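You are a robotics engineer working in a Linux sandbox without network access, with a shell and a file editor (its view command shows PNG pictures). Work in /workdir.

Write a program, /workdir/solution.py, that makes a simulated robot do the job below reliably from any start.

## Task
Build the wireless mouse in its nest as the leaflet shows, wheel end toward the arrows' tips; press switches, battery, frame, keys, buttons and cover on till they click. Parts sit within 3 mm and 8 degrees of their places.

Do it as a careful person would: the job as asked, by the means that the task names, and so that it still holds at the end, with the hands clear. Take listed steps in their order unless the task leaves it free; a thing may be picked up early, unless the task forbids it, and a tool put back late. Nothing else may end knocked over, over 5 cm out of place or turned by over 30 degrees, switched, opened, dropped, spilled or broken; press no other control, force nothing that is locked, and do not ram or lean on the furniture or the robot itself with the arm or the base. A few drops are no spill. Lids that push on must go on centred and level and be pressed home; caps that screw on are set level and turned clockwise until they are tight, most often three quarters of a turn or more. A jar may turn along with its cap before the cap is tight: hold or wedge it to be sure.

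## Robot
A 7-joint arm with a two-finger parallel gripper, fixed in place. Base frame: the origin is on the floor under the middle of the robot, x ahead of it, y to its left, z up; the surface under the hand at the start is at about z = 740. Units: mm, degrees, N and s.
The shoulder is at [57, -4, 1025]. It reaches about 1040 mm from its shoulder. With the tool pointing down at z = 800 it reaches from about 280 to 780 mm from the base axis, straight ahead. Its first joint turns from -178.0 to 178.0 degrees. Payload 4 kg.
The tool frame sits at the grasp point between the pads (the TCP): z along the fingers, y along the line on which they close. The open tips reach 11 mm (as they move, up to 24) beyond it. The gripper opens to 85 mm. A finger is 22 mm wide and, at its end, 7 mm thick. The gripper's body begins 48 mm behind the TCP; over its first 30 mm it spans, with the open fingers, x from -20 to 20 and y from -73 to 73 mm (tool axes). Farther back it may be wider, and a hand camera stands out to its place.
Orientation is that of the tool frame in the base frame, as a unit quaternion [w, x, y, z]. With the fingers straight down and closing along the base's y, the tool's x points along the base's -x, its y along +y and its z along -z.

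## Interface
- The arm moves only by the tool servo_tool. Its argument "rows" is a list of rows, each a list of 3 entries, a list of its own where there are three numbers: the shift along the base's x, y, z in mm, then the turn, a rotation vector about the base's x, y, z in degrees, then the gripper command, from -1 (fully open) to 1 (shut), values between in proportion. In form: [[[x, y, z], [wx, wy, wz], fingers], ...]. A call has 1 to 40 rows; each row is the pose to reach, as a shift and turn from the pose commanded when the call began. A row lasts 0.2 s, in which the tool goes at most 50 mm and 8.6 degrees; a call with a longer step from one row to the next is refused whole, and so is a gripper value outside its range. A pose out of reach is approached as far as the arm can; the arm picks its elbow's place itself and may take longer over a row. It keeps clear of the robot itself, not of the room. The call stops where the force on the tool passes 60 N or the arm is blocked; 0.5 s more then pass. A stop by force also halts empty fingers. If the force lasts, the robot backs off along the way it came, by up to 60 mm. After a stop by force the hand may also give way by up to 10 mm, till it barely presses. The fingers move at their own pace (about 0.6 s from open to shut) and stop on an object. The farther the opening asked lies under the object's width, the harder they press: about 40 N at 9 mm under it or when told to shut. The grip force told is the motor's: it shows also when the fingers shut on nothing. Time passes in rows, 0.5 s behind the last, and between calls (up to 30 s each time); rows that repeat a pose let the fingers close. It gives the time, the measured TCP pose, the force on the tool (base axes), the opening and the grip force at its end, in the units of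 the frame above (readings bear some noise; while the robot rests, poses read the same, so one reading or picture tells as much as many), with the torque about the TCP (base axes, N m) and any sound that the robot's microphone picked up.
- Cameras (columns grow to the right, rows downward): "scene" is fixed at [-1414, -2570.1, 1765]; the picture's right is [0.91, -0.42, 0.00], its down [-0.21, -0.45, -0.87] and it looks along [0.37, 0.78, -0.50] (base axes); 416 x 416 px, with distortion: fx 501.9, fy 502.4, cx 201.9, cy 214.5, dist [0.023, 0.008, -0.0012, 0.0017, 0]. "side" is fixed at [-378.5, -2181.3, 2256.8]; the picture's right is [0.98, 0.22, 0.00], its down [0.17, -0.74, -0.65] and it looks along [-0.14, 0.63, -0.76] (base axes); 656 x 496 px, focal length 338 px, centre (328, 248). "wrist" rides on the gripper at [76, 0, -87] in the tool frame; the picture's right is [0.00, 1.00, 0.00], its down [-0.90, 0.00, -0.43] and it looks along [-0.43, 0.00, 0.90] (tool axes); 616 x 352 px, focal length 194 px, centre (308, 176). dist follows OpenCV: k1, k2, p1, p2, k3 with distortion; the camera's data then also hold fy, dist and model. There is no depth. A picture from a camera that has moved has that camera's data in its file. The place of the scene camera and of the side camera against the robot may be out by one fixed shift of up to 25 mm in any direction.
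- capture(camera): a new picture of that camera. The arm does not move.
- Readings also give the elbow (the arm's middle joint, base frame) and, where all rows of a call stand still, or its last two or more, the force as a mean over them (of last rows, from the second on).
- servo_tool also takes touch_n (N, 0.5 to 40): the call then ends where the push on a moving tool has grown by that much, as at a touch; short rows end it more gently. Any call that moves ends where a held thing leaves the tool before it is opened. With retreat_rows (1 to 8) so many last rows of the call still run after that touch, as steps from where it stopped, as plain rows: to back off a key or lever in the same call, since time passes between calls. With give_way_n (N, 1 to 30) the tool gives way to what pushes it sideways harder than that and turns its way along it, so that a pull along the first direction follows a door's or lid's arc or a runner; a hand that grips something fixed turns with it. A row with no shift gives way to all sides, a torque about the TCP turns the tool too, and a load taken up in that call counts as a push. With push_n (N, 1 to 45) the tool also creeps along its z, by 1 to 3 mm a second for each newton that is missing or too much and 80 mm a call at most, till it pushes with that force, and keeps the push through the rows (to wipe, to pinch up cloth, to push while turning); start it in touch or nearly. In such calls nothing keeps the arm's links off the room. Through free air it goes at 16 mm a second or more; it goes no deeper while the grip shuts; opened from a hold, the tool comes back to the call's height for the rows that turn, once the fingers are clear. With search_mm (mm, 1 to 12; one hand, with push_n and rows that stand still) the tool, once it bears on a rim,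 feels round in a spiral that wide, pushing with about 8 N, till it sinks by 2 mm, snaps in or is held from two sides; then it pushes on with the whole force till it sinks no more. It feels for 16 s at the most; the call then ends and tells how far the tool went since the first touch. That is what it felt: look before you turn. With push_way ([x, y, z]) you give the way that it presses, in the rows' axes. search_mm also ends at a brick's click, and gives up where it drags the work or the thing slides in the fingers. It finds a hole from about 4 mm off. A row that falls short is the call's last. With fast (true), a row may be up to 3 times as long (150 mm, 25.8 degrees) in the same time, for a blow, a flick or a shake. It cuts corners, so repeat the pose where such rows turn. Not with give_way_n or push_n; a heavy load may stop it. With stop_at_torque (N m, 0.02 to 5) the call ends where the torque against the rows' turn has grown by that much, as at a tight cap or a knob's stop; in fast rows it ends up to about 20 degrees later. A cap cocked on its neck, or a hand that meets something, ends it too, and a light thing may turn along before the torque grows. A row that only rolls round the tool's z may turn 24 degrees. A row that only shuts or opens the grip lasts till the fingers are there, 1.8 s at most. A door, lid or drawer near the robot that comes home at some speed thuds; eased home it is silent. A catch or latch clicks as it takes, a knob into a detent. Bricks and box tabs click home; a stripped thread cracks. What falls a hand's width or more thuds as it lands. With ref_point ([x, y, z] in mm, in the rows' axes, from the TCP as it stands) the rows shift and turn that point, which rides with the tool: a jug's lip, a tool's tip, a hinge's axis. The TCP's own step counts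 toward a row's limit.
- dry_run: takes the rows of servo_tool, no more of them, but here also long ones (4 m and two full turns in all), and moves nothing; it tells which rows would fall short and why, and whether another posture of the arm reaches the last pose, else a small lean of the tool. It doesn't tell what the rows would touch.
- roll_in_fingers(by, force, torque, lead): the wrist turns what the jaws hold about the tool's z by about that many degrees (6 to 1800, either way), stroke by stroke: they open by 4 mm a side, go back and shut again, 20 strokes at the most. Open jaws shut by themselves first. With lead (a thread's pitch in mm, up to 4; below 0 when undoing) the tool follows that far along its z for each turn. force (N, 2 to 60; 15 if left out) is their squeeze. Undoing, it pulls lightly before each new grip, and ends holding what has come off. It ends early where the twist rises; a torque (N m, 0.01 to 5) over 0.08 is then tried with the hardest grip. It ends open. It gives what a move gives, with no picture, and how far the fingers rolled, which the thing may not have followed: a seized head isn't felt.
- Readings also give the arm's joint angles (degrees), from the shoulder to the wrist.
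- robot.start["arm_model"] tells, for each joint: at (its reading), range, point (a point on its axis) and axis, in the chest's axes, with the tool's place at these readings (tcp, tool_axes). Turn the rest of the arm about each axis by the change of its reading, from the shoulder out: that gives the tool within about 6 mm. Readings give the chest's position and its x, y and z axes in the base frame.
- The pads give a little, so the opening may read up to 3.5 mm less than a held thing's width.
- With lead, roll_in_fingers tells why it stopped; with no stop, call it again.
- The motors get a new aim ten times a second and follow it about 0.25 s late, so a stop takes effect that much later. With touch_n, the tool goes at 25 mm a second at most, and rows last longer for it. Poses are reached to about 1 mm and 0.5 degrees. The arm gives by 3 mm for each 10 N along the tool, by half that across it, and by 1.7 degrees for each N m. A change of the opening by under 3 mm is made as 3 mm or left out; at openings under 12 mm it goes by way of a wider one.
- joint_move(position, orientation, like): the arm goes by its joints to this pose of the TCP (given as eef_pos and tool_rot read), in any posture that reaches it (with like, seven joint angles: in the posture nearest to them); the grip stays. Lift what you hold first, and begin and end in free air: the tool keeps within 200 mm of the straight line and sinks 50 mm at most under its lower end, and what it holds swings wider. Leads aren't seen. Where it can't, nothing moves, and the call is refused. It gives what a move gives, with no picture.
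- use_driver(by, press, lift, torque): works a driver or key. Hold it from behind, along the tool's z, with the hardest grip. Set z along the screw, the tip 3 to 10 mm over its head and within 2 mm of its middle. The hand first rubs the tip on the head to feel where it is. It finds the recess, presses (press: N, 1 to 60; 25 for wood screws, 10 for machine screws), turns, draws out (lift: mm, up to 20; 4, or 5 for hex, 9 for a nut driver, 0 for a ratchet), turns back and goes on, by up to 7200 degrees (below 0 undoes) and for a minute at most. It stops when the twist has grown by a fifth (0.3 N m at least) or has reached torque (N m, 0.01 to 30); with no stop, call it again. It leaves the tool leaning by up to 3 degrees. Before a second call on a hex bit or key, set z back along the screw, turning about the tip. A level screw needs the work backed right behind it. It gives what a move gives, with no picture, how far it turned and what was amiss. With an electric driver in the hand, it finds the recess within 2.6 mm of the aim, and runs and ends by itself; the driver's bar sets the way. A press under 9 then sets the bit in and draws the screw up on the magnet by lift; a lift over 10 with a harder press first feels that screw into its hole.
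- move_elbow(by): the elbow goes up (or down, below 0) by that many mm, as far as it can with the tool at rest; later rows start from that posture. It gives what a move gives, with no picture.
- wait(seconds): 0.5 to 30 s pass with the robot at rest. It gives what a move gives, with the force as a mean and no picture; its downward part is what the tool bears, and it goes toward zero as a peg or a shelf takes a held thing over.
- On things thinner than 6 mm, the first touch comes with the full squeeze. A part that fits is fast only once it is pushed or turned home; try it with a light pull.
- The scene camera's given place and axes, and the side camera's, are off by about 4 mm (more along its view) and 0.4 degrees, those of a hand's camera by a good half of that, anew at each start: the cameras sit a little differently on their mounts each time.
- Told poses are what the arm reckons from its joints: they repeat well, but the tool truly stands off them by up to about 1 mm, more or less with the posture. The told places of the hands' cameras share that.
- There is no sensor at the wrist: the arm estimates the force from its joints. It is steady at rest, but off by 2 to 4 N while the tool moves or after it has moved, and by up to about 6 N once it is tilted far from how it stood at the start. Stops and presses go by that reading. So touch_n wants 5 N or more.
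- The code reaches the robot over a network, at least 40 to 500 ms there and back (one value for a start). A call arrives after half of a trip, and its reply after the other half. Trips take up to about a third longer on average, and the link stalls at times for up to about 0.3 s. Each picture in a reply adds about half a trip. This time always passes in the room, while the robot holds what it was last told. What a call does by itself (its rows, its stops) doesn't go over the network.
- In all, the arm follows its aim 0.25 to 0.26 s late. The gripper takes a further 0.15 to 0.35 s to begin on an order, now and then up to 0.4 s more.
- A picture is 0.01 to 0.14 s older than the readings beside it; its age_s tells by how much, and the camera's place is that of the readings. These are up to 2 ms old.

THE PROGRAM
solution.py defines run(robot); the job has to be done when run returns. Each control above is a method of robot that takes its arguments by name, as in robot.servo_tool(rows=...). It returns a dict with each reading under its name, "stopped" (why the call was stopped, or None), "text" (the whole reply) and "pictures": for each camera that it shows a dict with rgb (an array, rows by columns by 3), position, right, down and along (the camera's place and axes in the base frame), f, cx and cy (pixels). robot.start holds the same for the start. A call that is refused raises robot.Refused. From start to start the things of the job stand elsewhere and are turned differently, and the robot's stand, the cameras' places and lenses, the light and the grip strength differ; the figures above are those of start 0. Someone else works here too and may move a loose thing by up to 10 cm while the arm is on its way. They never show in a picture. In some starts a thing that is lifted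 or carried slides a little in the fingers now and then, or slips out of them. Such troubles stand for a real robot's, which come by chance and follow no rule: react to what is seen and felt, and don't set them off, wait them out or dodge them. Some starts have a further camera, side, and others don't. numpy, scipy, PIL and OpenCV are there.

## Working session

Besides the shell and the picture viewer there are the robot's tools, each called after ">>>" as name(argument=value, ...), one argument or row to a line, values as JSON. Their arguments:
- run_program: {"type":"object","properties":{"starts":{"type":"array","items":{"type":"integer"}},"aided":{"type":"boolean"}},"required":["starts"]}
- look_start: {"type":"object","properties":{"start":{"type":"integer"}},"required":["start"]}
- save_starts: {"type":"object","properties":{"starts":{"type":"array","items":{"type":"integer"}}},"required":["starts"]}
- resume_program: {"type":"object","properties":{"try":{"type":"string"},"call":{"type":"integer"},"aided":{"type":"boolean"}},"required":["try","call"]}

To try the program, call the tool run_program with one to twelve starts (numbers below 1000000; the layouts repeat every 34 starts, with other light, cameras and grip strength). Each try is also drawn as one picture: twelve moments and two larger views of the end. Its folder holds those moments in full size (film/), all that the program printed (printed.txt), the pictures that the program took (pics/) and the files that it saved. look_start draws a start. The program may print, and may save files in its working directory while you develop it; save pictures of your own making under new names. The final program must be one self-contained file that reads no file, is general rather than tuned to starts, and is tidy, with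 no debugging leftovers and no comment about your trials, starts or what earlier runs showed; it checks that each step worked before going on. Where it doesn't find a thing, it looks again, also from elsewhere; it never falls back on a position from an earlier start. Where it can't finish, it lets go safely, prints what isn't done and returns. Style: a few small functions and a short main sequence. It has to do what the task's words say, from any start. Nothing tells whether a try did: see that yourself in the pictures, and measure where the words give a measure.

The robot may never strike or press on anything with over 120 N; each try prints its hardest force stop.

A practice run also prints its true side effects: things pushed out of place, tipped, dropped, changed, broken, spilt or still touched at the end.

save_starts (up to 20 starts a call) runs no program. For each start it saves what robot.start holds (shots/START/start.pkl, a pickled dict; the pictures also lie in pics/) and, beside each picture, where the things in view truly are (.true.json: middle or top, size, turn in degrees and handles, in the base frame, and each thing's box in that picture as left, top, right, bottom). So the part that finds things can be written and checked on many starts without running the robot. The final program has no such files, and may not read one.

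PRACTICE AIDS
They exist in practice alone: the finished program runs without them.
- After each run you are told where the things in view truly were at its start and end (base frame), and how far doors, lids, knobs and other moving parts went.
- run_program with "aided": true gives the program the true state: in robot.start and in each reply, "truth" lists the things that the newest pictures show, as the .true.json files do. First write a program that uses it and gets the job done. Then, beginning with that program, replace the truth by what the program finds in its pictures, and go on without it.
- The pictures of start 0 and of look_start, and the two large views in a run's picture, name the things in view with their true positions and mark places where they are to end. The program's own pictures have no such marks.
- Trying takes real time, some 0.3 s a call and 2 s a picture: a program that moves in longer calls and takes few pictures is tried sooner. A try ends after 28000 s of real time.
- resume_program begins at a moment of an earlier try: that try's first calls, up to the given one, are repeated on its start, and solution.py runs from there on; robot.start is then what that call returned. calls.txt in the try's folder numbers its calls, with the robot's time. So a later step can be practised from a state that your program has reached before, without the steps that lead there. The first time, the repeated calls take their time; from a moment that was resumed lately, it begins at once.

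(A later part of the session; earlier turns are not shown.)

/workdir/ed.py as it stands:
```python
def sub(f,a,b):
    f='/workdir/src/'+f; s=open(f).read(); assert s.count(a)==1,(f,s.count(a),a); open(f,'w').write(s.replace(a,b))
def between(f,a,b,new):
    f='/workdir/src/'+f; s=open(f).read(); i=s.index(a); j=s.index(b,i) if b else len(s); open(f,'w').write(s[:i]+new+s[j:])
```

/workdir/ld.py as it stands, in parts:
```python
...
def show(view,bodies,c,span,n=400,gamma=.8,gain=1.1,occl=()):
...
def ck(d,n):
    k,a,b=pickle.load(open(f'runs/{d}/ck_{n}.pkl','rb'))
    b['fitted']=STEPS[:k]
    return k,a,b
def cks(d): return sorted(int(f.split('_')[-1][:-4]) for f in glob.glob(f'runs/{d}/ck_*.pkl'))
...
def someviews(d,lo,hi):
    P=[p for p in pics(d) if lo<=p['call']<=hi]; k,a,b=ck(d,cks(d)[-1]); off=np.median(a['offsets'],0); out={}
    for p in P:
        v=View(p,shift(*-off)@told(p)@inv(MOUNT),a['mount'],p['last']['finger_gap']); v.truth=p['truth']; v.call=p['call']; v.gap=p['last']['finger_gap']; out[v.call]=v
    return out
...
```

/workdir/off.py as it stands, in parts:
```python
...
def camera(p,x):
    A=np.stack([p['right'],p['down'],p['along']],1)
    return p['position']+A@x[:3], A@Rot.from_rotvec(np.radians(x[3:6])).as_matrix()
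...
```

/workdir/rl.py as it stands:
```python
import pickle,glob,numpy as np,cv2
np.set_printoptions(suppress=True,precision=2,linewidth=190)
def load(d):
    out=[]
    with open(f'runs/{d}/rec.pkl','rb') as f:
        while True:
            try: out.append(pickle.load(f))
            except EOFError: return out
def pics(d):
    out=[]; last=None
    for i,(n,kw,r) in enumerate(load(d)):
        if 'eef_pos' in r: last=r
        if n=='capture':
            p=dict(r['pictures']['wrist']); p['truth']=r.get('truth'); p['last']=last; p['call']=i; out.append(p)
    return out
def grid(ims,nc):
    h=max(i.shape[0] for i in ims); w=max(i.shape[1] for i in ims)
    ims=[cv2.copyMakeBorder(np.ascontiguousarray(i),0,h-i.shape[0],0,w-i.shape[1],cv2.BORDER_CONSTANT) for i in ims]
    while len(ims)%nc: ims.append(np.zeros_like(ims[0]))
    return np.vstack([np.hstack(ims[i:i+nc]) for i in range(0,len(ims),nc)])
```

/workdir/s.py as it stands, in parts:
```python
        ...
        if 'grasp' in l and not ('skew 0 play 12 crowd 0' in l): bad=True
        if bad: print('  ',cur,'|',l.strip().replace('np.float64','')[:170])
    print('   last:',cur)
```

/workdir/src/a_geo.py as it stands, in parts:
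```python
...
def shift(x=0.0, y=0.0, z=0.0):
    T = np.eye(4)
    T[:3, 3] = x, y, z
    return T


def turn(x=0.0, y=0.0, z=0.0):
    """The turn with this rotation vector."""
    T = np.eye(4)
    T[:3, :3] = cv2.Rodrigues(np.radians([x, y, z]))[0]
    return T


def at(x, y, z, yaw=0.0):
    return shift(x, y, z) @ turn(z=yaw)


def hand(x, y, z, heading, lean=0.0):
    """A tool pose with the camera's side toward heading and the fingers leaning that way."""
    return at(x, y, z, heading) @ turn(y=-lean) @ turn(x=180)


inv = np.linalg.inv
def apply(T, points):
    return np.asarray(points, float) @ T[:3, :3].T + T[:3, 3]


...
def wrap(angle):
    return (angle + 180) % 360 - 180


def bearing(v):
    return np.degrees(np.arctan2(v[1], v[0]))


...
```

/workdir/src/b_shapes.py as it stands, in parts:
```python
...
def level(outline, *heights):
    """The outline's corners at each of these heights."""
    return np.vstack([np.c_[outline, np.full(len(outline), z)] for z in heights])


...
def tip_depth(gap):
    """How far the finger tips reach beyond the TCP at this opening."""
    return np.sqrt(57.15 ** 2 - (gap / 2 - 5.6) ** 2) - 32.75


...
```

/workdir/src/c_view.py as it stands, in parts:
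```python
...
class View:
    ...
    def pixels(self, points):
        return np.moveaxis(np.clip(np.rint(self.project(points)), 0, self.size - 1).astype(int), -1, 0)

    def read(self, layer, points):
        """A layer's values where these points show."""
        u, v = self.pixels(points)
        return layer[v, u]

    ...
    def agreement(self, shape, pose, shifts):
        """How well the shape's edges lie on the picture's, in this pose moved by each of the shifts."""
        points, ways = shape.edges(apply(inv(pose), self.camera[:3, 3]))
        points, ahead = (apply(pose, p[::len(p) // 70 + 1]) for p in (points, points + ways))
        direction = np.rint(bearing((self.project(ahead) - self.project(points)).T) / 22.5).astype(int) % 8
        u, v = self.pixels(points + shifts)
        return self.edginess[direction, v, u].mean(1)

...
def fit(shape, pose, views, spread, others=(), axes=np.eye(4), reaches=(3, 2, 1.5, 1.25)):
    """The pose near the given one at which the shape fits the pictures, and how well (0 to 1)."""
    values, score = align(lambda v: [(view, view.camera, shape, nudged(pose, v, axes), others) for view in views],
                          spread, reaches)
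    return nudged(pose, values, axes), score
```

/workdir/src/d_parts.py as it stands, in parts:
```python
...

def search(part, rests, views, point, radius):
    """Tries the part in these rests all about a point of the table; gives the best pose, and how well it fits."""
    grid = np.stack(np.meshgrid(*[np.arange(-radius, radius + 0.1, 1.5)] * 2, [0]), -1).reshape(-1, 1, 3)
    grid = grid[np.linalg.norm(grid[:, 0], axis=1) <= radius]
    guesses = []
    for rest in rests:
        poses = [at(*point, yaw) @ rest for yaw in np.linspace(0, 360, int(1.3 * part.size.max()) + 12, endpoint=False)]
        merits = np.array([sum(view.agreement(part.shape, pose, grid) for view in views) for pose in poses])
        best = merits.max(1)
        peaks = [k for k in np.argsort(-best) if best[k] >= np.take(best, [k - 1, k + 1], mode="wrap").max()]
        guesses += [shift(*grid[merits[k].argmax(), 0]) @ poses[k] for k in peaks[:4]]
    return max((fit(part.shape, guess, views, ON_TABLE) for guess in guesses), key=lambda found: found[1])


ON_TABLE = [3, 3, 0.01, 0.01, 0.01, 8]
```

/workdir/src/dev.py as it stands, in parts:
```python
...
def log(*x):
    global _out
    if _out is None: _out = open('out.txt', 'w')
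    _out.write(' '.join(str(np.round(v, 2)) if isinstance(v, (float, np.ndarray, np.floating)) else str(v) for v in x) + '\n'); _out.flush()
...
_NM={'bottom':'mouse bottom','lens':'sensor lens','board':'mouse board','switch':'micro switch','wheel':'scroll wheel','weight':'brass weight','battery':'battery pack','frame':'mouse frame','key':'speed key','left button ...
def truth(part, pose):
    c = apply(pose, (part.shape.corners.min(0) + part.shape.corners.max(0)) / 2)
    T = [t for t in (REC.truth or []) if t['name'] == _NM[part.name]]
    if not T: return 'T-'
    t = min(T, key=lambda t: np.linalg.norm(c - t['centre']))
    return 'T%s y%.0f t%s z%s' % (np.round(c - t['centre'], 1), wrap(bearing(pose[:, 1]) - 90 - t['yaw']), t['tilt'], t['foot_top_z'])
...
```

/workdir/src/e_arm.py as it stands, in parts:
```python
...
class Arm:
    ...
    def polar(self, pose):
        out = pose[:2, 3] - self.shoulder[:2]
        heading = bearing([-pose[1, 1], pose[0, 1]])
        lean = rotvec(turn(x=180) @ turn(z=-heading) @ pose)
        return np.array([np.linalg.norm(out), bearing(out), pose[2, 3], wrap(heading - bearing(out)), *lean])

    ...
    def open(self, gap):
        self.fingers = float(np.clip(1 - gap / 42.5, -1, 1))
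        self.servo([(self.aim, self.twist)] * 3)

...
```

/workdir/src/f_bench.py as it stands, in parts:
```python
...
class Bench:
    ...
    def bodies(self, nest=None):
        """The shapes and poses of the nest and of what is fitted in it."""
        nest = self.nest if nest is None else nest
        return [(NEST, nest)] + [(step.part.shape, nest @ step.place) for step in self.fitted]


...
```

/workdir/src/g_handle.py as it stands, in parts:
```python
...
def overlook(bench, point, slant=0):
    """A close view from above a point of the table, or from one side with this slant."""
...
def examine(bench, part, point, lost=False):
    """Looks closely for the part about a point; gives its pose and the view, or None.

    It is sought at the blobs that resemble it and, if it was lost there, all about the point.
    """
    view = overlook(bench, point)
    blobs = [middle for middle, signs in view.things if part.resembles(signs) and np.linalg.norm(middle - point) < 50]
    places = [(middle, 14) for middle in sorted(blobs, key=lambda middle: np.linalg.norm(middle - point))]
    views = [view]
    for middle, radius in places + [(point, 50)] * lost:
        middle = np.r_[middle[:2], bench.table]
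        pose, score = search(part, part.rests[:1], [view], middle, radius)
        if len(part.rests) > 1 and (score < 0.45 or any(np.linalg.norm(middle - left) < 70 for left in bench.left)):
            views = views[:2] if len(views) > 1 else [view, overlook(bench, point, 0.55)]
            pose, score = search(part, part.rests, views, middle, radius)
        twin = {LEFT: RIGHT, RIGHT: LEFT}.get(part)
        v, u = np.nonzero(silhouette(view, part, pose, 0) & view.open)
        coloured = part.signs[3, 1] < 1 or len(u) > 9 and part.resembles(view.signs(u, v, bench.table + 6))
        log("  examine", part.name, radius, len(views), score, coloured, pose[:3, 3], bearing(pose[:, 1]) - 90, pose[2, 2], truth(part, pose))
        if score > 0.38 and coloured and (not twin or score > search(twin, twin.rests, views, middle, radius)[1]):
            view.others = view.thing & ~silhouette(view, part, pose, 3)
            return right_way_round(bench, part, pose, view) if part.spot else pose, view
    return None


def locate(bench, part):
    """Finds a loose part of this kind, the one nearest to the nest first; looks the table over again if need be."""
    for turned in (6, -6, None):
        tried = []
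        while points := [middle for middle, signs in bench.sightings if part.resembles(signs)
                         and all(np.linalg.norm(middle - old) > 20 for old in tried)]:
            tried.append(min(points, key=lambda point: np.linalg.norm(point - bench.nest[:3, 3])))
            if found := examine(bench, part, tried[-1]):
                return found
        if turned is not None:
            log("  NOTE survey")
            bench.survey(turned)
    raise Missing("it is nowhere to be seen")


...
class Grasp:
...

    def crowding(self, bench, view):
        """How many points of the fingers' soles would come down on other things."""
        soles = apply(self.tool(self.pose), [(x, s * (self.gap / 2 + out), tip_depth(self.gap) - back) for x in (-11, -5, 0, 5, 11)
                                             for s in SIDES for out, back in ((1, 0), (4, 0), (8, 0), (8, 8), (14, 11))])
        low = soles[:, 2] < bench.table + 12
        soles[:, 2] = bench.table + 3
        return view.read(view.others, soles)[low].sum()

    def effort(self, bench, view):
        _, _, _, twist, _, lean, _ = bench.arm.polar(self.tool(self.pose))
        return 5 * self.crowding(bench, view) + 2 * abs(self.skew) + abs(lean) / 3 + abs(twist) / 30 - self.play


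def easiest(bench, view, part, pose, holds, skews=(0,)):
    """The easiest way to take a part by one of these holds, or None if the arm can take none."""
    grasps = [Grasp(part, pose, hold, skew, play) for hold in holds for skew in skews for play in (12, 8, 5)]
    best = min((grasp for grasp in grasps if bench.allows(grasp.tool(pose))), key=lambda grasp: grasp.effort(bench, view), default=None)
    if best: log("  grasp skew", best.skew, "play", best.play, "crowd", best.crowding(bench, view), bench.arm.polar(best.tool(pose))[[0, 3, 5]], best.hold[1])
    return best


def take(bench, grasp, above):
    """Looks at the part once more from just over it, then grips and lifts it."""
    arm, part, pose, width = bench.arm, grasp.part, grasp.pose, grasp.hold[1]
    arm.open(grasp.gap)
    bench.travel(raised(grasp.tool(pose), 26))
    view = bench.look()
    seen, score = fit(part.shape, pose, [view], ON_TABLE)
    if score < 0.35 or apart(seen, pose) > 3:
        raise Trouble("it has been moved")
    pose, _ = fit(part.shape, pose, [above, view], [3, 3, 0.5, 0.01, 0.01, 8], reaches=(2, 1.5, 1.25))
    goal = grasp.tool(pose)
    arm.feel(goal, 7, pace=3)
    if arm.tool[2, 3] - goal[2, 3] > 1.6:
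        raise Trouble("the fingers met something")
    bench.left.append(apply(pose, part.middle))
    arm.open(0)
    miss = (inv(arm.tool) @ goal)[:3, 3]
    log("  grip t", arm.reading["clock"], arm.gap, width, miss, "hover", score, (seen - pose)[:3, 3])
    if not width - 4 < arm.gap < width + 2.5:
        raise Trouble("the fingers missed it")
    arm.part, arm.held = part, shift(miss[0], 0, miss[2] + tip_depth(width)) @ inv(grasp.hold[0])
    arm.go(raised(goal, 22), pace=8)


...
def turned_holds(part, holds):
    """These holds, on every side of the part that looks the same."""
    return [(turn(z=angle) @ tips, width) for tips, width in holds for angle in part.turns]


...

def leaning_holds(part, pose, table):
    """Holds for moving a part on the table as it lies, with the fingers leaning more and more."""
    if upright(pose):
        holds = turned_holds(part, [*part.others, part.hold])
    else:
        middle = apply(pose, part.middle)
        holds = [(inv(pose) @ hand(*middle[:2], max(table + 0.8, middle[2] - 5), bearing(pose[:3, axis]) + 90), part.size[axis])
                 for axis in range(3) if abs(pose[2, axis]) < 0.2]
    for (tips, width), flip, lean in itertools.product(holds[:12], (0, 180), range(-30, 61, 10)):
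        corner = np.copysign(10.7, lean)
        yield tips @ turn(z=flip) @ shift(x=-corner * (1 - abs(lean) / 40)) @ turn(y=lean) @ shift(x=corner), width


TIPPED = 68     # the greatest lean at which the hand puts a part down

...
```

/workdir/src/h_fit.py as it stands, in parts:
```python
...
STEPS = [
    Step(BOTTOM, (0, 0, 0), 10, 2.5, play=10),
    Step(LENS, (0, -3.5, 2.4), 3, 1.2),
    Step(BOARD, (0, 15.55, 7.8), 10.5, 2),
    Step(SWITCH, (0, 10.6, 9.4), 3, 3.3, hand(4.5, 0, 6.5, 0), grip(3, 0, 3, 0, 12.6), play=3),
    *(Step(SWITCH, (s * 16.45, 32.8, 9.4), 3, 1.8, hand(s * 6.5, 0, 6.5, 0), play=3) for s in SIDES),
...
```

```bash
cd /workdir && for d in runs/02[3-7]_*; do echo $d; awk '/== switch/{n++} n==1' $d/out.txt | grep -E "held|base|DEPTH|SEAT|TOP" | sed 's/np.float64//g' | cut -c1-170; done
```

```text
runs/023_start1
  held [-0.68 -0.24 -0.  ] [-0.02  0.   -0.42] 0.76 12.7 z 764.62 T[ 0.2  0.7 -0.4] y52 t90 z[762.0, 768.0]
  held [ 0.12 -0.13 -0.  ] [-0.01 -0.01 -0.21] 0.87 12.7 z 766.06 T[ 0.4  0.5 -0.7] y-0 t22 z[765.0, 775.0]
  held [-0.77  0.25  0.  ] [ 0.02 -0.    0.13] 0.69 12.7 z 762.66 T[-0.2 -0.5 -0.8] y180 t0 z[763.0, 771.0]
  held [-0.07  0.13  0.  ] [ 0.02  0.   -0.13] 0.8 12.7 z 776.77 T[ 0.4  0.3 -0.7] y180 t0 z[777.0, 784.0]
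  base board [-0.14 -0.2   0.  ] 0.3 0.75 in nest [-1.16 15.8   7.8 ] -0.08
  DEPTH [-0.12  0.92  2.37]
  SEAT [-0.02 -0.54  0.  ] 0.6 0.82 T[ 0.8  0.8 -1. ] y-179 t0 z[761.0, 768.0]
  TOP 1.17 [ 0.39 -0.16 -0.03] CLICK
  SEAT [0.8  0.16 0.  ] -0.15 0.83 T[ 0.5 -0.   0. ] y180 t0 z[760.0, 767.0]
runs/023_start2
  held [-0.98 -0.01 -0.  ] [-0.01  0.01  0.4 ] 0.64 12.8 z 764.32 T[ 1.   0.3 -0.7] y125 t90 z[762.0, 768.0]
  held [-0.05 -0.05  0.  ] [ 0.   -0.01 -0.25] 0.67 12.8 z 765.89 T[ 0.7  0.5 -0.9] y-180 t22 z[766.0, 775.0]
  held [-0.36 -0.19  0.  ] [-0.01  0.01 -0.5 ] 0.69 12.8 z 762.03 T[ 0.  -0.5 -0.5] y-0 t0 z[763.0, 770.0]
  held [ 0.13 -0.03  0.  ] [-0.   -0.    0.19] 0.55 12.8 z 776.28 T[ 0.2 -0.4 -1.2] y179 t1 z[777.0, 784.0]
  base board [ 0.34 -0.14  0.  ] -0.17 0.75 in nest [-0.66 15.86  7.8 ] 0.18
  DEPTH [-0.47 -0.19  2.59]
  SEAT [-0.58 -0.53 -0.  ] -0.76 0.8 T[-0.9 -0.1 -1. ] y179 t0 z[761.0, 768.0]
  TOP 1.17 [ 0.57  0.42 -0.13] CLICK
  SEAT [0.26 0.04 0.  ] -0.46 0.88 T[ 0.2 -0.3  0. ] y180 t0 z[760.0, 767.0]
runs/023_start6
runs/023_start9
  held [-0.11 -0.03  0.  ] [-0.   -0.01  0.01] 0.76 12.8 z 764.61 T[ 0.7  0.8 -0.4] y-19 t90 z[762.0, 768.0]
  held [-0.02 -0.01  0.  ] [ 0.   -0.01 -0.17] 0.82 12.8 z 766.73 T[ 1.   0.2 -0. ] y-180 t22 z[766.0, 775.0]
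  held [-0.61 -0.13  0.  ] [-0.01  0.    0.01] 0.77 12.8 z 762.24 T[-0.1  0.1 -0.3] y179 t0 z[763.0, 770.0]
  held [ 0.07 -0.    0.  ] [-0.    0.01  0.  ] 0.62 12.8 z 776.63 T[ 0.6  0.4 -0.9] y179 t0 z[777.0, 784.0]
  base board [0.08 0.04 0.  ] 0.11 0.72 in nest [-0.39 15.23  7.8 ] 0.1
  DEPTH [-0.16 -0.13  1.95]
  SEAT [-0.49  0.11 -0.  ] 0.89 0.72 T[-0.2  0.9 -0.8] y-179 t0 z[761.0, 768.0]
  TOP 1.06 [ 1.41 -0.2  -0.44] CLICK
  SEAT [0.25 0.67 0.  ] -0.05 0.86 T[0.3 0.1 0.2] y-180 t0 z[760.0, 767.0]
runs/024_start9
  held [-0.7  -0.07 -0.  ] [-0.   -0.01 -0.34] 0.7 12.8 z 764.7 T[ 0.7  1.  -1.3] y98 t90 z[763.0, 769.0]
  held [-0.13 -0.09  0.  ] [-0.01  0.01  0.03] 0.84 12.8 z 766.26 T[ 1.5 -0.  -0.5] y0 t22 z[765.0, 774.0]
  held [-0.91 -0.12 -0.  ] [-0.02 -0.    0.34] 0.67 12.8 z 761.24 T[-0.3  0.2 -1.3] y-180 t0 z[762.0, 770.0]
  held [-0.06  0.27  0.  ] [ 0.02 -0.01  0.63] 0.76 12.8 z 784.01 T[-0.4  0.6 -1.5] y179 t1 z[785.0, 792.0]
  base [ 0.48 -0.34  0.  ] 0.11 0.67
  held [0.04 0.18 0.  ] [ 0.03  0.   -0.31] 0.72 12.8 z 764.0 T[-0.2  1.  -1.5] y180 t1 z[765.0, 772.0]
  DEPTH [-0.24  0.23  2.24]
  SEAT [-1.35  0.24 -0.  ] 1.02 0.85 T[-0.1  0.9 -0.8] y179 t0 z[761.0, 768.0]
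  TOP 1.66 [0.08 0.05 0.16] CLICK
  SEAT [-0.24  0.37  0.  ] 1.47 0.87 T[ 0.1 -0.2  0.2] y180 t0 z[760.0, 767.0]
runs/025_start9
runs/026_start0
  held [-1.15 -0.07 -0.  ] [-0.   -0.    0.27] 0.67 7.1 z 764.6 T[-0.4 -1.1 -1.4] y136 t90 z[763.0, 769.0]
  held [-0.03 -0.25 -0.  ] [-0.01 -0.01 -0.18] 0.8 7.1 z 767.5 T[-0.3 -0.5 -1.5] y-58 t90 z[766.0, 772.0]
  held [-0.33 -0.04  0.  ] [ 0.    0.   -0.14] 0.64 12.8 z 765.06 T[0.4 0.5 0.1] y-35 t90 z[762.0, 768.0]
  held [ 0.02 -0.07  0.  ] [-0.    0.01 -0.33] 0.69 12.8 z 766.14 T[-0.4 -0.2  0.4] y-180 t22 z[765.0, 774.0]
  held [-0.77 -0.19 -0.  ] [-0.01  0.01 -0.24] 0.68 12.8 z 762.38 T[-0.2 -0.1 -1.1] y-180 t0 z[763.0, 771.0]
  held [-0.43 -0.02 -0.  ] [-0.   -0.    0.27] 0.51 12.8 z 783.32 T[ 0.6  1.1 -1.2] y180 t1 z[784.0, 792.0]
  base [0.22 0.14 0.  ] 0.19 0.59
  DEPTH [-0.21  0.23  2.45]
  SEAT [-0.88 -0.1  -0.  ] 0.19 0.83 T[-0.   0.6 -1.1] y-180 t0 z[761.0, 768.0]
  TOP 1.63 [0.41 0.09 0.23] CLICK
  SEAT [ 0.29  0.51 -0.  ] 0.06 0.84 T[ 0.6 -0.6 -0.1] y-180 t0 z[760.0, 767.0]
runs/026_start10
  held [-0.93  0.15 -0.  ] [0.01 0.02 0.45] 0.86 12.8 z 764.7 T[-1.1 -0.3 -1.3] y88 t90 z[763.0, 769.0]
  held [0.18 0.06 0.  ] [ 0.01 -0.02 -0.05] 0.89 12.8 z 767.0 T[ 0.7 -0.6 -0.8] y-180 t22 z[767.0, 776.0]
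  held [-0.68  0.18 -0.  ] [ 0.01 -0.01  0.34] 0.81 12.8 z 762.48 T[-0.9  0.2 -1. ] y-180 t0 z[763.0, 770.0]
  held [-0.17  0.07 -0.  ] [0.01 0.01 0.23] 0.71 12.8 z 783.59 T[-0.3  0.8 -0.9] y180 t0 z[784.0, 791.0]
  base [0.09 0.01 0.  ] 0.12 0.68
  DEPTH [0.4  0.27 2.56]
  SEAT [-0.08  0.7   0.  ] -0.39 0.8 T[ 0.3  0.9 -0.8] y180 t0 z[761.0, 768.0]
  TOP 1.35 [ 0.26 -0.46 -0.05] CLICK
  SEAT [0.25 0.64 0.  ] -0.21 0.91 T[0.3 0.6 0.2] y179 t0 z[760.0, 767.0]
runs/026_start3
  held [-0.93  0.07  0.  ] [ 0.01  0.   -0.03] 0.74 12.8 z 764.83 T[ 0.1 -0.3 -1.2] y92 t90 z[763.0, 769.0]
  held [0.01 0.01 0.  ] [ 0.   0.  -0.2] 0.74 12.8 z 766.2 T[ 0.2  0.1 -0.5] y180 t22 z[766.0, 775.0]
  held [-0.91  0.03  0.  ] [ 0.    0.   -0.07] 0.62 12.8 z 762.1 T[-1.1 -0.8 -1.4] y1 t0 z[763.0, 770.0]
  held [-0.14  0.15 -0.  ] [0.01 0.01 0.36] 0.52 12.8 z 783.55 T[-1.2  0.6 -0.9] y180 t0 z[784.0, 792.0]
  base [0.53 0.08 0.  ] 0.2 0.59
  DEPTH [-0.18  0.65  2.28]
  SEAT [-0.66  0.88  0.  ] 0.43 0.75 T[-0.1  0.9 -0.9] y180 t0 z[761.0, 768.0]
  TOP 1.43 [0.1  0.15 0.33] CLICK
  SEAT [-0.22  1.09  0.  ] -0.22 0.84 T[-0.7 -0.3  0.1] y179 t0 z[760.0, 767.0]
runs/026_start4
  held [-0.86  0.03  0.  ] [ 0.   -0.01 -0.11] 0.78 12.8 z 765.04 T[ 1.3  0.1 -1. ] y174 t90 z[763.0, 769.0]
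  held [ 0.06 -0.08  0.  ] [-0.   -0.02 -0.36] 0.76 12.8 z 766.01 T[-1.3  0.3 -0.7] y0 t22 z[766.0, 775.0]
  held [-0.59 -0.14 -0.  ] [-0.01  0.03 -0.13] 0.8 12.8 z 761.67 T[ 0.  -0.1 -0.8] y-180 t0 z[763.0, 770.0]
  held [-0.13 -0.03  0.  ] [-0.01  0.02  0.27] 0.86 12.8 z 784.14 T[-0.3  0.7 -1.4] y-179 t1 z[785.0, 793.0]
  base [ 0.47 -0.31 -0.  ] -0.43 0.65
  DEPTH [-0.09 -0.07  1.39]
  SEAT [0.38 0.37 0.  ] -0.4 0.72 T[-0.3  0.2 -0.7] y180 t0 z[761.0, 768.0]
  TOP 1.0 [ 0.15  0.39 -0.4 ] CLICK
  SEAT [0.67 0.75 0.  ] -0.44 0.87 T[ 1.2 -0.7  0.3] y180 t0 z[760.0, 767.0]
runs/026_start7
  held [-0.49  0.    0.  ] [ 0.01 -0.   -0.45] 0.8 12.9 z 764.88 T[ 1.3 -1.3 -0.1] y-50 t90 z[762.0, 768.0]
  held [ 0.09 -0.01  0.  ] [-0.   -0.02 -0.05] 0.75 12.9 z 767.09 T[ 0.7 -0.1 -0.7] y-0 t22 z[766.0, 776.0]
  held [-0.76 -0.01  0.  ] [-0.    0.01  0.04] 0.79 12.9 z 762.39 T[ 0.7 -0.1 -1.1] y-0 t0 z[763.0, 770.0]
  held [0.01 0.2  0.  ] [0.01 0.01 0.41] 0.55 12.9 z 783.64 T[ 0.1 -0.5 -0.9] y180 t0 z[784.0, 792.0]
  base [ 0.21 -0.12 -0.  ] 0.17 0.7
  DEPTH [-0.01  0.36  2.27]
  SEAT [-0.54  0.6   0.  ] 0.21 0.79 T[ 0.4  0.1 -0.8] y179 t0 z[761.0, 768.0]
  TOP 1.56 [0.65 0.51 0.26] CLICK
  SEAT [ 0.35  1.12 -0.  ] -0.92 0.75 T[ 0.4 -0.2  0.2] y178 t0 z[760.0, 767.0]
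runs/026_start8
  held [-0.71 -0.03  0.  ] [-0.    0.01 -0.16] 0.69 12.8 z 765.17 T[ 0.6  0.7 -0.8] y170 t90 z[763.0, 769.0]
  held [ 0.16 -0.04  0.  ] [-0.01 -0.02  0.12] 0.67 12.8 z 766.98 T[ 0.   0.2 -0.8] y1 t22 z[766.0, 775.0]
  held [-0.74 -0.24 -0.  ] [-0.02 -0.   -0.17] 0.78 12.8 z 761.39 T[-0.5  0.4 -1.1] y-0 t0 z[762.0, 769.0]
  held [-0.22 -0.05 -0.  ] [-0.    0.01  0.02] 0.62 12.8 z 783.29 T[-0.3  0.7 -1.2] y-180 t1 z[784.0, 791.0]
  base [0.51 0.08 0.  ] 0.07 0.57
  DEPTH [0.03 0.18 2.07]
  SEAT [-0.82 -0.46 -0.  ] -0.75 0.29 T[-7.8  2.5  8.1] y-170 t90 z[752.0, 758.0]
  TOP -6.47 [ 0.5   0.8  -8.37] NOCLICK
  TOP -6.67 [ 0.4   0.3  -8.17] NOCLICK
  TOP -6.47 [ 0.3   0.2  -8.27] NOCLICK
runs/027_start0
  held [-0.24 -0.19  0.  ] [-0.02  0.   -0.22] 0.72 slid [-1.23  0.15  1.01] -4.34 0.58 T[ 0.3  0.3 -0.3] y-180 t0 z[761.0, 769.0]
  held [-0.22 -0.05 -0.  ] [-0.    0.   -0.07] 0.52 slid [-1.3  -0.06 -0.13] -7.83 0.56 T[ 0.4 -0.1  0.1] y-179 t0 z[783.0, 791.0]
  base [-0.01  0.17  0.  ] -0.04 0.57
  DEPTH [0.26 0.24 1.45]
  SEAT [-0.31  0.2  -0.  ] -0.22 0.77 T[ 0.3  1.3 -1. ] y180 t0 z[761.0, 768.0]
  TOP 1.44 [ 0.34  0.2  -0.16] CLICK
  SEAT [ 0.02  0.69 -0.  ] -0.87 0.86 T[ 0.8 -0.   0. ] y179 t0 z[760.0, 767.0]
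runs/027_start1
  held [-0.98  0.22 -0.  ] [ 0.01 -0.01  0.57] 0.69 slid [-1.31  0.23 -0.08] -5.58 0.71 T[-0.9 -0.1 -1.3] y-0 t0 z[763.0, 770.0]
  held [-0.17  0.15  0.  ] [0.01 0.01 0.22] 0.82 slid [-0.08  0.13  0.56] 5.34 0.85 T[ 0.4  0.9 -1. ] y-1 t0 z[784.0, 792.0]
  base [0.02 0.35 0.  ] 0.16 0.64
  DEPTH [-0.06  0.52  1.95]
  SEAT [-0.47 -0.1   0.  ] -0.29 0.87 T[ 0.4  0.1 -1. ] y-0 t0 z[761.0, 768.0]
  TOP 1.75 [ 0.02 -0.81  0.45] CLICK
  SEAT [0.35 0.49 0.  ] -0.64 0.88 T[1.  0.3 0. ] y-1 t0 z[760.0, 767.0]
runs/027_start8
  held [-0.63 -0.22 -0.  ] [-0.02 -0.   -0.24] 0.75 slid [-1.58 -0.06  0.91] -4.0 0.58 T[-1.4  0.2 -0.9] y-179 t0 z[763.0, 771.0]
  held [-0.23 -0.   -0.  ] [ 0.    0.01 -0.09] 0.6 slid [-1.01  0.02 -0.61] -7.39 0.58 T[-0.4  1.7 -0.9] y-180 t1 z[784.0, 792.0]
  base [ 0.33 -0.03  0.  ] 0.07 0.67
  DEPTH [0.07 0.18 2.5 ]
  SEAT [-0.78 -0.02 -0.  ] 9.28 0.61 T[-1.5  1.  -1.8] y173 t0 z[761.0, 769.0]
  TOP 2.25 [0.33 1.34 1.95] NOCLICK
  TOP 2.15 [ 0.73 -0.36  1.95] NOCLICK
  TOP 2.05 [0.43 0.44 2.05] NOCLICK
```

```bash
cd /workdir && cat > t1.py <<'E'
from ld import *
d='027_start8'
k,a,b=ck(d,113)
V=someviews(d,140,175)
print(list(V))
ims=[]
for c,v in V.items():
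    if c<148: continue
    ims.append(show(v,[],apply(b['nest'],[0,10,12]),60,n=420))
cv2.imwrite('v/a.png',grid(ims,3))
L=load(d)
for i in range(148,165):
    n,kw,r=L[i]
    if 'eef_pos' in r: print(i,n,{k:v for k,v in kw.items() if k!='rows'},apply(inv(b['nest']),r['eef_pos']),r['finger_gap'],r['wrist_force'],(r['stopped'] or '')[:40])
    for T in r.get('truth') or []:
        if 'micro switch' in T['name'] and np.linalg.norm(T['centre']-b['nest'][:3,3])<60: print('   ',i,apply(inv(b['nest']),T['centre']),T['yaw']-bearing(b['nest'][:,0]),T['tilt'])
E
python t1.py
```

```text
[141, 144, 148, 150, 158]
149 servo_tool {} [ 3.53 10.2  60.47] 12.8 [0.1, 0.4, 0.3] 
    149 [ 1.27  9.5  37.67] 179.9110410196343 1
    150 [ 1.27  9.5  37.67] 179.9110410196343 1
151 servo_tool {} [ 4.52 10.06 41.07] 12.8 [-0.8, 0.2, 0.4] 
    151 [ 1.98 10.2  17.67] 179.9110410196343 1
152 servo_tool {} [ 4.38 10.06 45.47] 12.8 [0.9, 1.1, -0.4] 
    152 [ 1.98 10.2  22.67] 179.9110410196343 1
153 servo_tool {} [ 4.45 10.13 40.97] 12.8 [-0.5, -0.1, -0.2] 
    153 [ 1.98 10.2  17.67] 179.9110410196343 0
154 servo_tool {'touch_n': 6} [ 4.46 10.55 39.07] 12.8 [1.0, 0.6, 2.6] stopped in row 7: the force on the tool 
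    154 [ 1.98 10.2  16.67] 179.9110410196343 0
155 servo_tool {} [ 4.46 10.69 39.07] 15.9 [1.1, 0.2, 1.5] 
    155 [ 1.27 10.91 14.67] 195.9110410196343 0
156 servo_tool {} [ 4.24 10.62 62.97] 15.9 [-0.5, 0.3, -0.2] 
    156 [ 1.27 10.91 14.67] 195.9110410196343 0
157 servo_tool {} [ 4.17 10.55 62.77] 49.9 [-0.3, 0.4, -0.1] 
    157 [ 1.27 10.91 14.67] 195.9110410196343 0
    158 [ 1.27 10.91 14.67] 195.9110410196343 0
159 servo_tool {} [ 4.17 10.55 62.77] 0.0 [-0.2, 0.3, -0.2] 
    159 [ 1.27 10.91 14.67] 195.9110410196343 0
160 servo_tool {} [ 4.74 10.27 46.77] 0.0 [1.3, -0.8, 0.7] 
    160 [ 1.27 10.91 14.67] 195.9110410196343 0
161 servo_tool {'touch_n': 6} [ 4.81 10.9  42.27] 0.0 [-1.3, 0.5, 1.1] stopped in row 10: the force on the tool
    161 [ 1.27 10.91 14.67] 195.9110410196343 0
162 servo_tool {'touch_n': 32} [ 4.1  11.75 41.97] 0.0 [-0.5, -0.5, 4.4] stopped in row 25: the force on the tool
    162 [-0.14 12.33 14.67] 196.9110410196343 0
163 servo_tool {} [ 5.44  8.99 63.37] 0.0 [1.0, 0.8, 0.1] 
    163 [ 0.57 11.62 14.67] 196.9110410196343 0
164 servo_tool {} [ 5.3   8.99 63.37] 0.0 [0.9, 0.8, 0.0] 
    164 [ 0.57 11.62 14.67] 196.9110410196343 0
```

View /workdir/v/a.png

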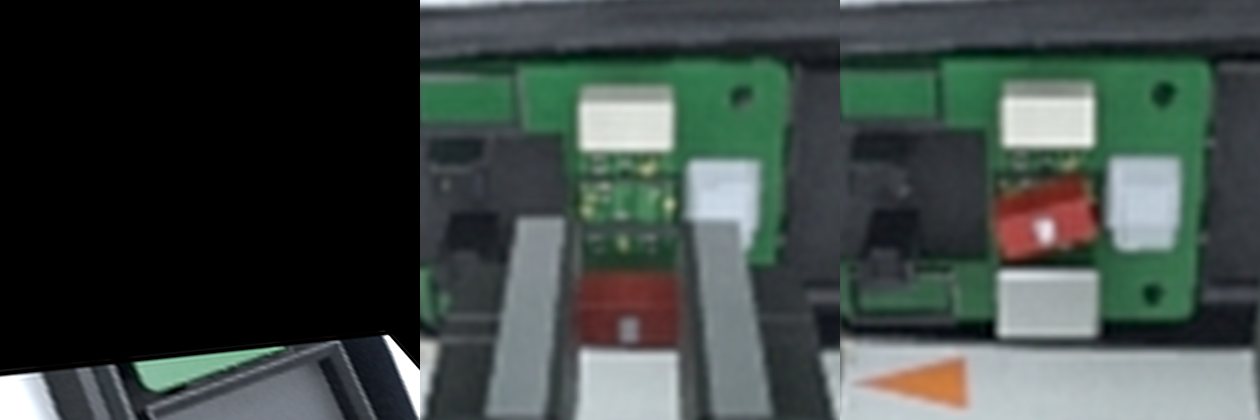

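```bash
cd /workdir && cat > t2.py <<'E'
from ld import *
import re,collections
rows=collections.defaultdict(list)
for d in sorted(glob.glob('runs/02[3-7]_*')):
    d=d[5:]
    try: C=cks(d); k,a,b=ck(d,C[-1])
    except Exception as e: continue
    nest=b['nest']; ks={n:ck(d,n)[0] for n in C}
    ev=[]; last=None
    with open(f'runs/{d}/rec.pkl','rb') as f:
        i=-1
        while True:
            try: n,kw,r=pickle.load(f)
            except EOFError: break
            i+=1
            if 'eef_pos' in r: ev.append((i,kw.get('touch_n'),np.array(r['eef_pos']),r['finger_gap'],r.get('truth')))
    for n0,n1 in zip(C,C[1:]):
        s=STEPS[ks[n0]]; seat=(nest@s.place)[:3,3]
        E=[e for e in ev if n0<e[0]<=n1]
        def tr(e):
            T=[t for t in e[4] or [] if t['name']==_NM[s.part.name]]
            if not T: return None
            t=min(T,key=lambda t:np.linalg.norm(t['centre']-apply(nest@s.place,s.part.middle))); return np.r_[apply(inv(nest),t['centre']),wrap(t['yaw']-bearing(nest[:,0]))]
        I=[j for j,e in enumerate(E) if e[1]==6 and e[3]>3]
        if not I: continue
        a0,a1=tr(E[I[-1]-1]),tr(E[-1])
        if a0 is None or a1 is None: continue
        dd=a0-a1; dd[3]=(dd[3]+90)%180-90
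        if np.abs(dd[:2]).max()<4: rows[ks[n0]].append(dd)
for k in sorted(rows):
    R=np.array(rows[k]); print(k,STEPS[k].part.name,len(R),'mean',R.mean(0),'sd',R.std(0))
print(np.array(rows[3]))
E
python t2.py
```

```text
Traceback (most recent call last):
  File "/workdir/t2.py", line 26, in <module>
    a0,a1=tr(E[I[-1]-1]),tr(E[-1])
          ~~^^^^^^^^^^^^
  File "/workdir/t2.py", line 21, in tr
    T=[t for t in e[4] or [] if t['name']==_NM[s.part.name]]
                                           ^^^
NameError: name '_NM' is not defined
```

```bash
cd /workdir && sed -i 's/^from ld import \*/from ld import *\nfrom ld import _NM/' t2.py && python t2.py
```

```text
0 bottom 14 mean [-0.02 -0.88 10.64  0.  ] sd [0.42 0.43 0.61 0.  ]
1 lens 14 mean [ 0.03 -0.56  4.79  0.  ] sd [0.6  0.43 0.56 0.85]
2 board 13 mean [-0.05 -0.36 11.54 -0.08] sd [0.19 0.46 0.84 0.27]
3 switch 12 mean [ 0.49 -0.52  5.08 -1.67] sd [0.66 0.56 0.86 4.37]
4 switch 13 mean [ 0.36  0.44  5.69 -0.62] sd [0.72 1.21 1.2  1.08]
5 switch 12 mean [0.11 0.06 5.25 0.42] sd [0.67 0.67 0.6  0.64]
6 wheel 10 mean [-0.24 -0.58 15.9   0.2 ] sd [0.38 0.81 1.76 3.54]
7 weight 13 mean [ 0.05 -0.05  6.77  0.  ] sd [0.33 0.52 0.58 0.39]
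8 weight 13 mean [ 0.11  0.08  7.   -0.08] sd [0.47 0.55 0.39 0.83]
9 weight 13 mean [ 0.03 -0.    7.    0.08] sd [0.48 0.55 0.   0.47]
10 battery 13 mean [ 0.21 -0.27  7.46 -0.08] sd [0.39 0.86 2.56 0.27]
11 frame 12 mean [ 0.06 -0.31 23.75  0.  ] sd [0.35 0.88 0.43 0.  ]
12 key 11 mean [ 0.13 -0.13  5.45  0.09] sd [0.27 0.51 0.5  0.29]
13 key 9 mean [-0.22 -0.38  5.22  0.  ] sd [0.53 0.44 0.42 0.  ]
14 left button 10 mean [ 0.25 -0.17 11.    0.7 ] sd [0.53 0.57 0.77 0.64]
15 right button 9 mean [-0.16 -0.11 11.56 -1.22] sd [0.56 0.46 0.83 0.63]
[[ -0.    -0.     5.     0.  ]
 [ -0.    -0.     6.     0.  ]
 [ -0.    -1.     5.     0.  ]
 [  1.    -1.     6.    -1.  ]
 [  1.     0.     6.     0.  ]
 [ -0.    -0.     5.    -1.  ]
 [  1.41  -1.42   5.    -1.  ]
 [  0.71  -0.7    6.     0.  ]
 [ -0.7   -0.71   5.    -1.  ]
 [  1.     0.     4.    -1.  ]
 [ -0.     0.     5.     1.  ]
 [  1.41  -1.42   3.   -16.  ]]
```

```bash
cd /workdir && cp -r src bak/src_027
cat > e1.py <<'E'
from ed import *
between('d_parts.py','def search(',None,'''ON_TABLE = [3, 3, 0.01, 0.01, 0.01, 8]     # how far a fit may shift and turn a part
ANYHOW = [3, 3, 3, 12, 12, 8]


def around(point, radius):
    """Points all about this one, on its level."""
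    grid = np.stack(np.meshgrid(*[np.arange(-radius, radius + 0.1, 1.5)] * 2, [0]), -1).reshape(-1, 3)
    return point + grid[np.linalg.norm(grid, axis=1) <= radius]


def search(part, rests, views, points, spread=ON_TABLE, others=()):
    """Tries the part in these rests, turned every way, at each of the points; gives the best pose, and how well it fits."""
    middle, guesses = points.mean(0), []
    for rest in rests:
        poses = [at(*middle, yaw) @ rest for yaw in np.linspace(0, 360, int(1.3 * part.size.max()) + 12, endpoint=False)]
        merits = np.array([sum(view.agreement(part.shape, pose, points - middle) for view in views) for pose in poses])
        best = merits.max(1)
        peaks = [k for k in np.argsort(-best) if best[k] >= np.take(best, [k - 1, k + 1], mode="wrap").max()]
        guesses += [(best[k], shift(*points[merits[k].argmax()] - middle) @ poses[k]) for k in peaks[:4]]
    guesses.sort(key=lambda guess: -guess[0])
    return max((fit(part.shape, pose, views, spread, others) for _, pose in guesses[:16]), key=lambda found: found[1])
''')
sub('c_view.py','u, v = self.pixels(points + shifts)','u, v = self.pixels(points + shifts[:, None])')
sub('g_handle.py','''        middle = np.r_[middle[:2], bench.table]
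        pose, score = search(part, part.rests[:1], [view], middle, radius)''','''        points = around(np.r_[middle[:2], bench.table], radius)
        pose, score = search(part, part.rests[:1], [view], points)''')
sub('g_handle.py','search(part, part.rests, views, middle, radius)','search(part, part.rests, views, points)')
sub('g_handle.py','search(twin, twin.rests, views, middle, radius)','search(twin, twin.rests, views, points)')
sub('g_handle.py','''def locate(bench, part):''','''def examine_nest(bench, part):
    """Looks for the part where the nest has changed since the last step; gives its pose and the view, or None."""
    view = bench.overview()
    grid = apply(bench.nest, np.stack(np.meshgrid(np.arange(-56, 56, 0.6), np.arange(-82, 82, 0.6), [8]), -1)[:, :, 0])
    now, before = (cv2.GaussianBlur(v.read(v.rgb, grid), (0, 0), 1) for v in (view, bench.reference))
    change = np.maximum(now - cv2.dilate(before, np.ones((5, 5))), cv2.erode(before, np.ones((5, 5))) - now).max(2)
    changed = cv2.morphologyEx((change > 12).astype(np.uint8), cv2.MORPH_OPEN, np.ones((3, 3))) > 0
    log("  changed", changed.sum(), change.max())
    if changed.sum() < 25:
        return None
    eye, middle = view.camera[:3, 3], np.median(grid[changed], 0)
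    ray = (eye - middle) / (eye - middle)[2]
    points = np.vstack([around(middle + z * ray, 5 + part.size.max() / 4) for z in np.arange(-14, 32, 2.5)])
    rests = [turn(*tilt) @ rest @ shift(*-apply(inv(rest), np.zeros(3)) * 0) for rest in part.rests
             for tilt in ((), (20,), (-20,), (0, 20), (0, -20))]
    rests = [shift(*-apply(rest, part.middle)) @ rest for rest in rests]
    views = [view, overlook(bench, middle, 0.55)]
    pose, score = search(part, rests, views, points, ANYHOW, bench.bodies())
    log("  on nest", score, apply(inv(bench.nest) @ pose, part.middle), bearing(pose[:, 1]) - 90, pose[2, :3], truth(part, pose))
    view.others = np.zeros_like(view.thing)
    return (pose, view) if score > 0.35 else None


def locate(bench, part):''')
sub('g_handle.py',' @ shift(*-apply(inv(rest), np.zeros(3)) * 0) for rest in part.rests\n             for tilt',' for rest in part.rests for tilt')
between('g_handle.py','    def crowding(self','def easiest','''    def crowding(self, bench, view):
        """How many points of the fingers would come down on other things, and of the mouse would be in their way."""
        tool, tip = self.tool(self.pose), tip_depth(self.gap)
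        soles = apply(tool, [(x, s * (self.gap / 2 + out), tip - back) for x in (-11, -5, 0, 5, 11)
                             for s in SIDES for out, back in ((1, 0), (4, 0), (8, 0), (8, 8), (14, 11))])
        low = soles[:, 2] < bench.table + 12
        soles[:, 2] = bench.table + 3
        x, y, z = apply(inv(tool), bench.edges).T
        swept = (abs(x) < 11) & (abs(y) > self.hold[1] / 2) & (abs(y) < self.gap / 2 + np.where(z < tip - 8, 15, 7.5))
        return view.read(view.others, soles)[low].sum() + np.sum(swept & (z < tip_depth(self.hold[1])))

    def effort(self, bench, view):
        tool = self.tool(self.pose)
        _, _, _, twist, _, lean, _ = bench.arm.polar(tool)
        tried = sum(np.linalg.norm((tool - old)[:3] * [12, 12, 12, 1]) < 4 for old in bench.failed)
        return 5 * self.crowding(bench, view) + 40 * tried + 2 * abs(self.skew) + abs(lean) / 3 + abs(twist) / 30 - self.play


''')
sub('g_handle.py','''    seen, score = fit(part.shape, pose, [view], ON_TABLE)
    if score < 0.35''','''    seen, score = fit(part.shape, pose, [view], ON_TABLE, bench.bodies())
    if score < 0.35''')
sub('g_handle.py','''[3, 3, 0.5, 0.01, 0.01, 8], reaches=(2, 1.5, 1.25))
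    goal = grasp.tool(pose)
''','''[3, 3, 0.5, 0.01, 0.01, 8], bench.bodies(), reaches=(2, 1.5, 1.25))
    goal = grasp.tool(pose)
    bench.failed.append(goal)
''')
sub('g_handle.py','''    bench.left.append(apply(pose, part.middle))
    arm.open(0)''','''    arm.open(0)''')
sub('g_handle.py','''    arm.part, arm.held = part, shift(miss''','''    bench.failed.pop()
    arm.part, arm.held = part, shift(miss''')
between('g_handle.py','def leaning_holds','TIPPED = ','''def moving_holds(part, pose):
    """Holds for moving a part as it lies, high and low on it, with the fingers leaning more and more."""
    if pose[2, 2] > 0.85 and part.size.max() > 20:
        holds = turned_holds(part, [*part.others, part.hold])
    else:
        middle, heights = apply(pose, part.middle), apply(pose, part.shape.corners)[:, 2]
        holds = [(inv(pose) @ hand(*middle[:2], z, bearing(pose[:3, axis]) + 90), part.size[axis])
                 for z in (max(heights.min() + 0.8, middle[2] - 5), heights.max() - 3.8)
                 for axis in range(3) if abs(pose[2, axis]) < 0.5 and part.size[axis] < 70]
    for (tips, width), flip, lean in itertools.product(holds, (0, 180), range(-30, 61, 10)):
        corner = np.copysign(10.7, lean)
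        for along in (0, 7, -7) if lean == 0 else (-corner * (1 - abs(lean) / 40),):
            yield tips @ turn(z=flip) @ shift(x=along - corner * (lean == 0)) @ turn(y=lean) @ shift(x=corner), width


''')
E
sed -n '/^def leaning_holds/,/^TIPPED/p' src/g_handle.py
```

```text
def leaning_holds(part, pose, table):
    """Holds for moving a part on the table as it lies, with the fingers leaning more and more."""
    if upright(pose):
        holds = turned_holds(part, [*part.others, part.hold])
    else:
        middle = apply(pose, part.middle)
        holds = [(inv(pose) @ hand(*middle[:2], max(table + 0.8, middle[2] - 5), bearing(pose[:3, axis]) + 90), part.size[axis])
                 for axis in range(3) if abs(pose[2, axis]) < 0.2]
    for (tips, width), flip, lean in itertools.product(holds[:12], (0, 180), range(-30, 61, 10)):
        corner = np.copysign(10.7, lean)
        yield tips @ turn(z=flip) @ shift(x=-corner * (1 - abs(lean) / 40)) @ turn(y=lean) @ shift(x=corner), width


TIPPED = 68     # the greatest lean at which the hand puts a part down
```

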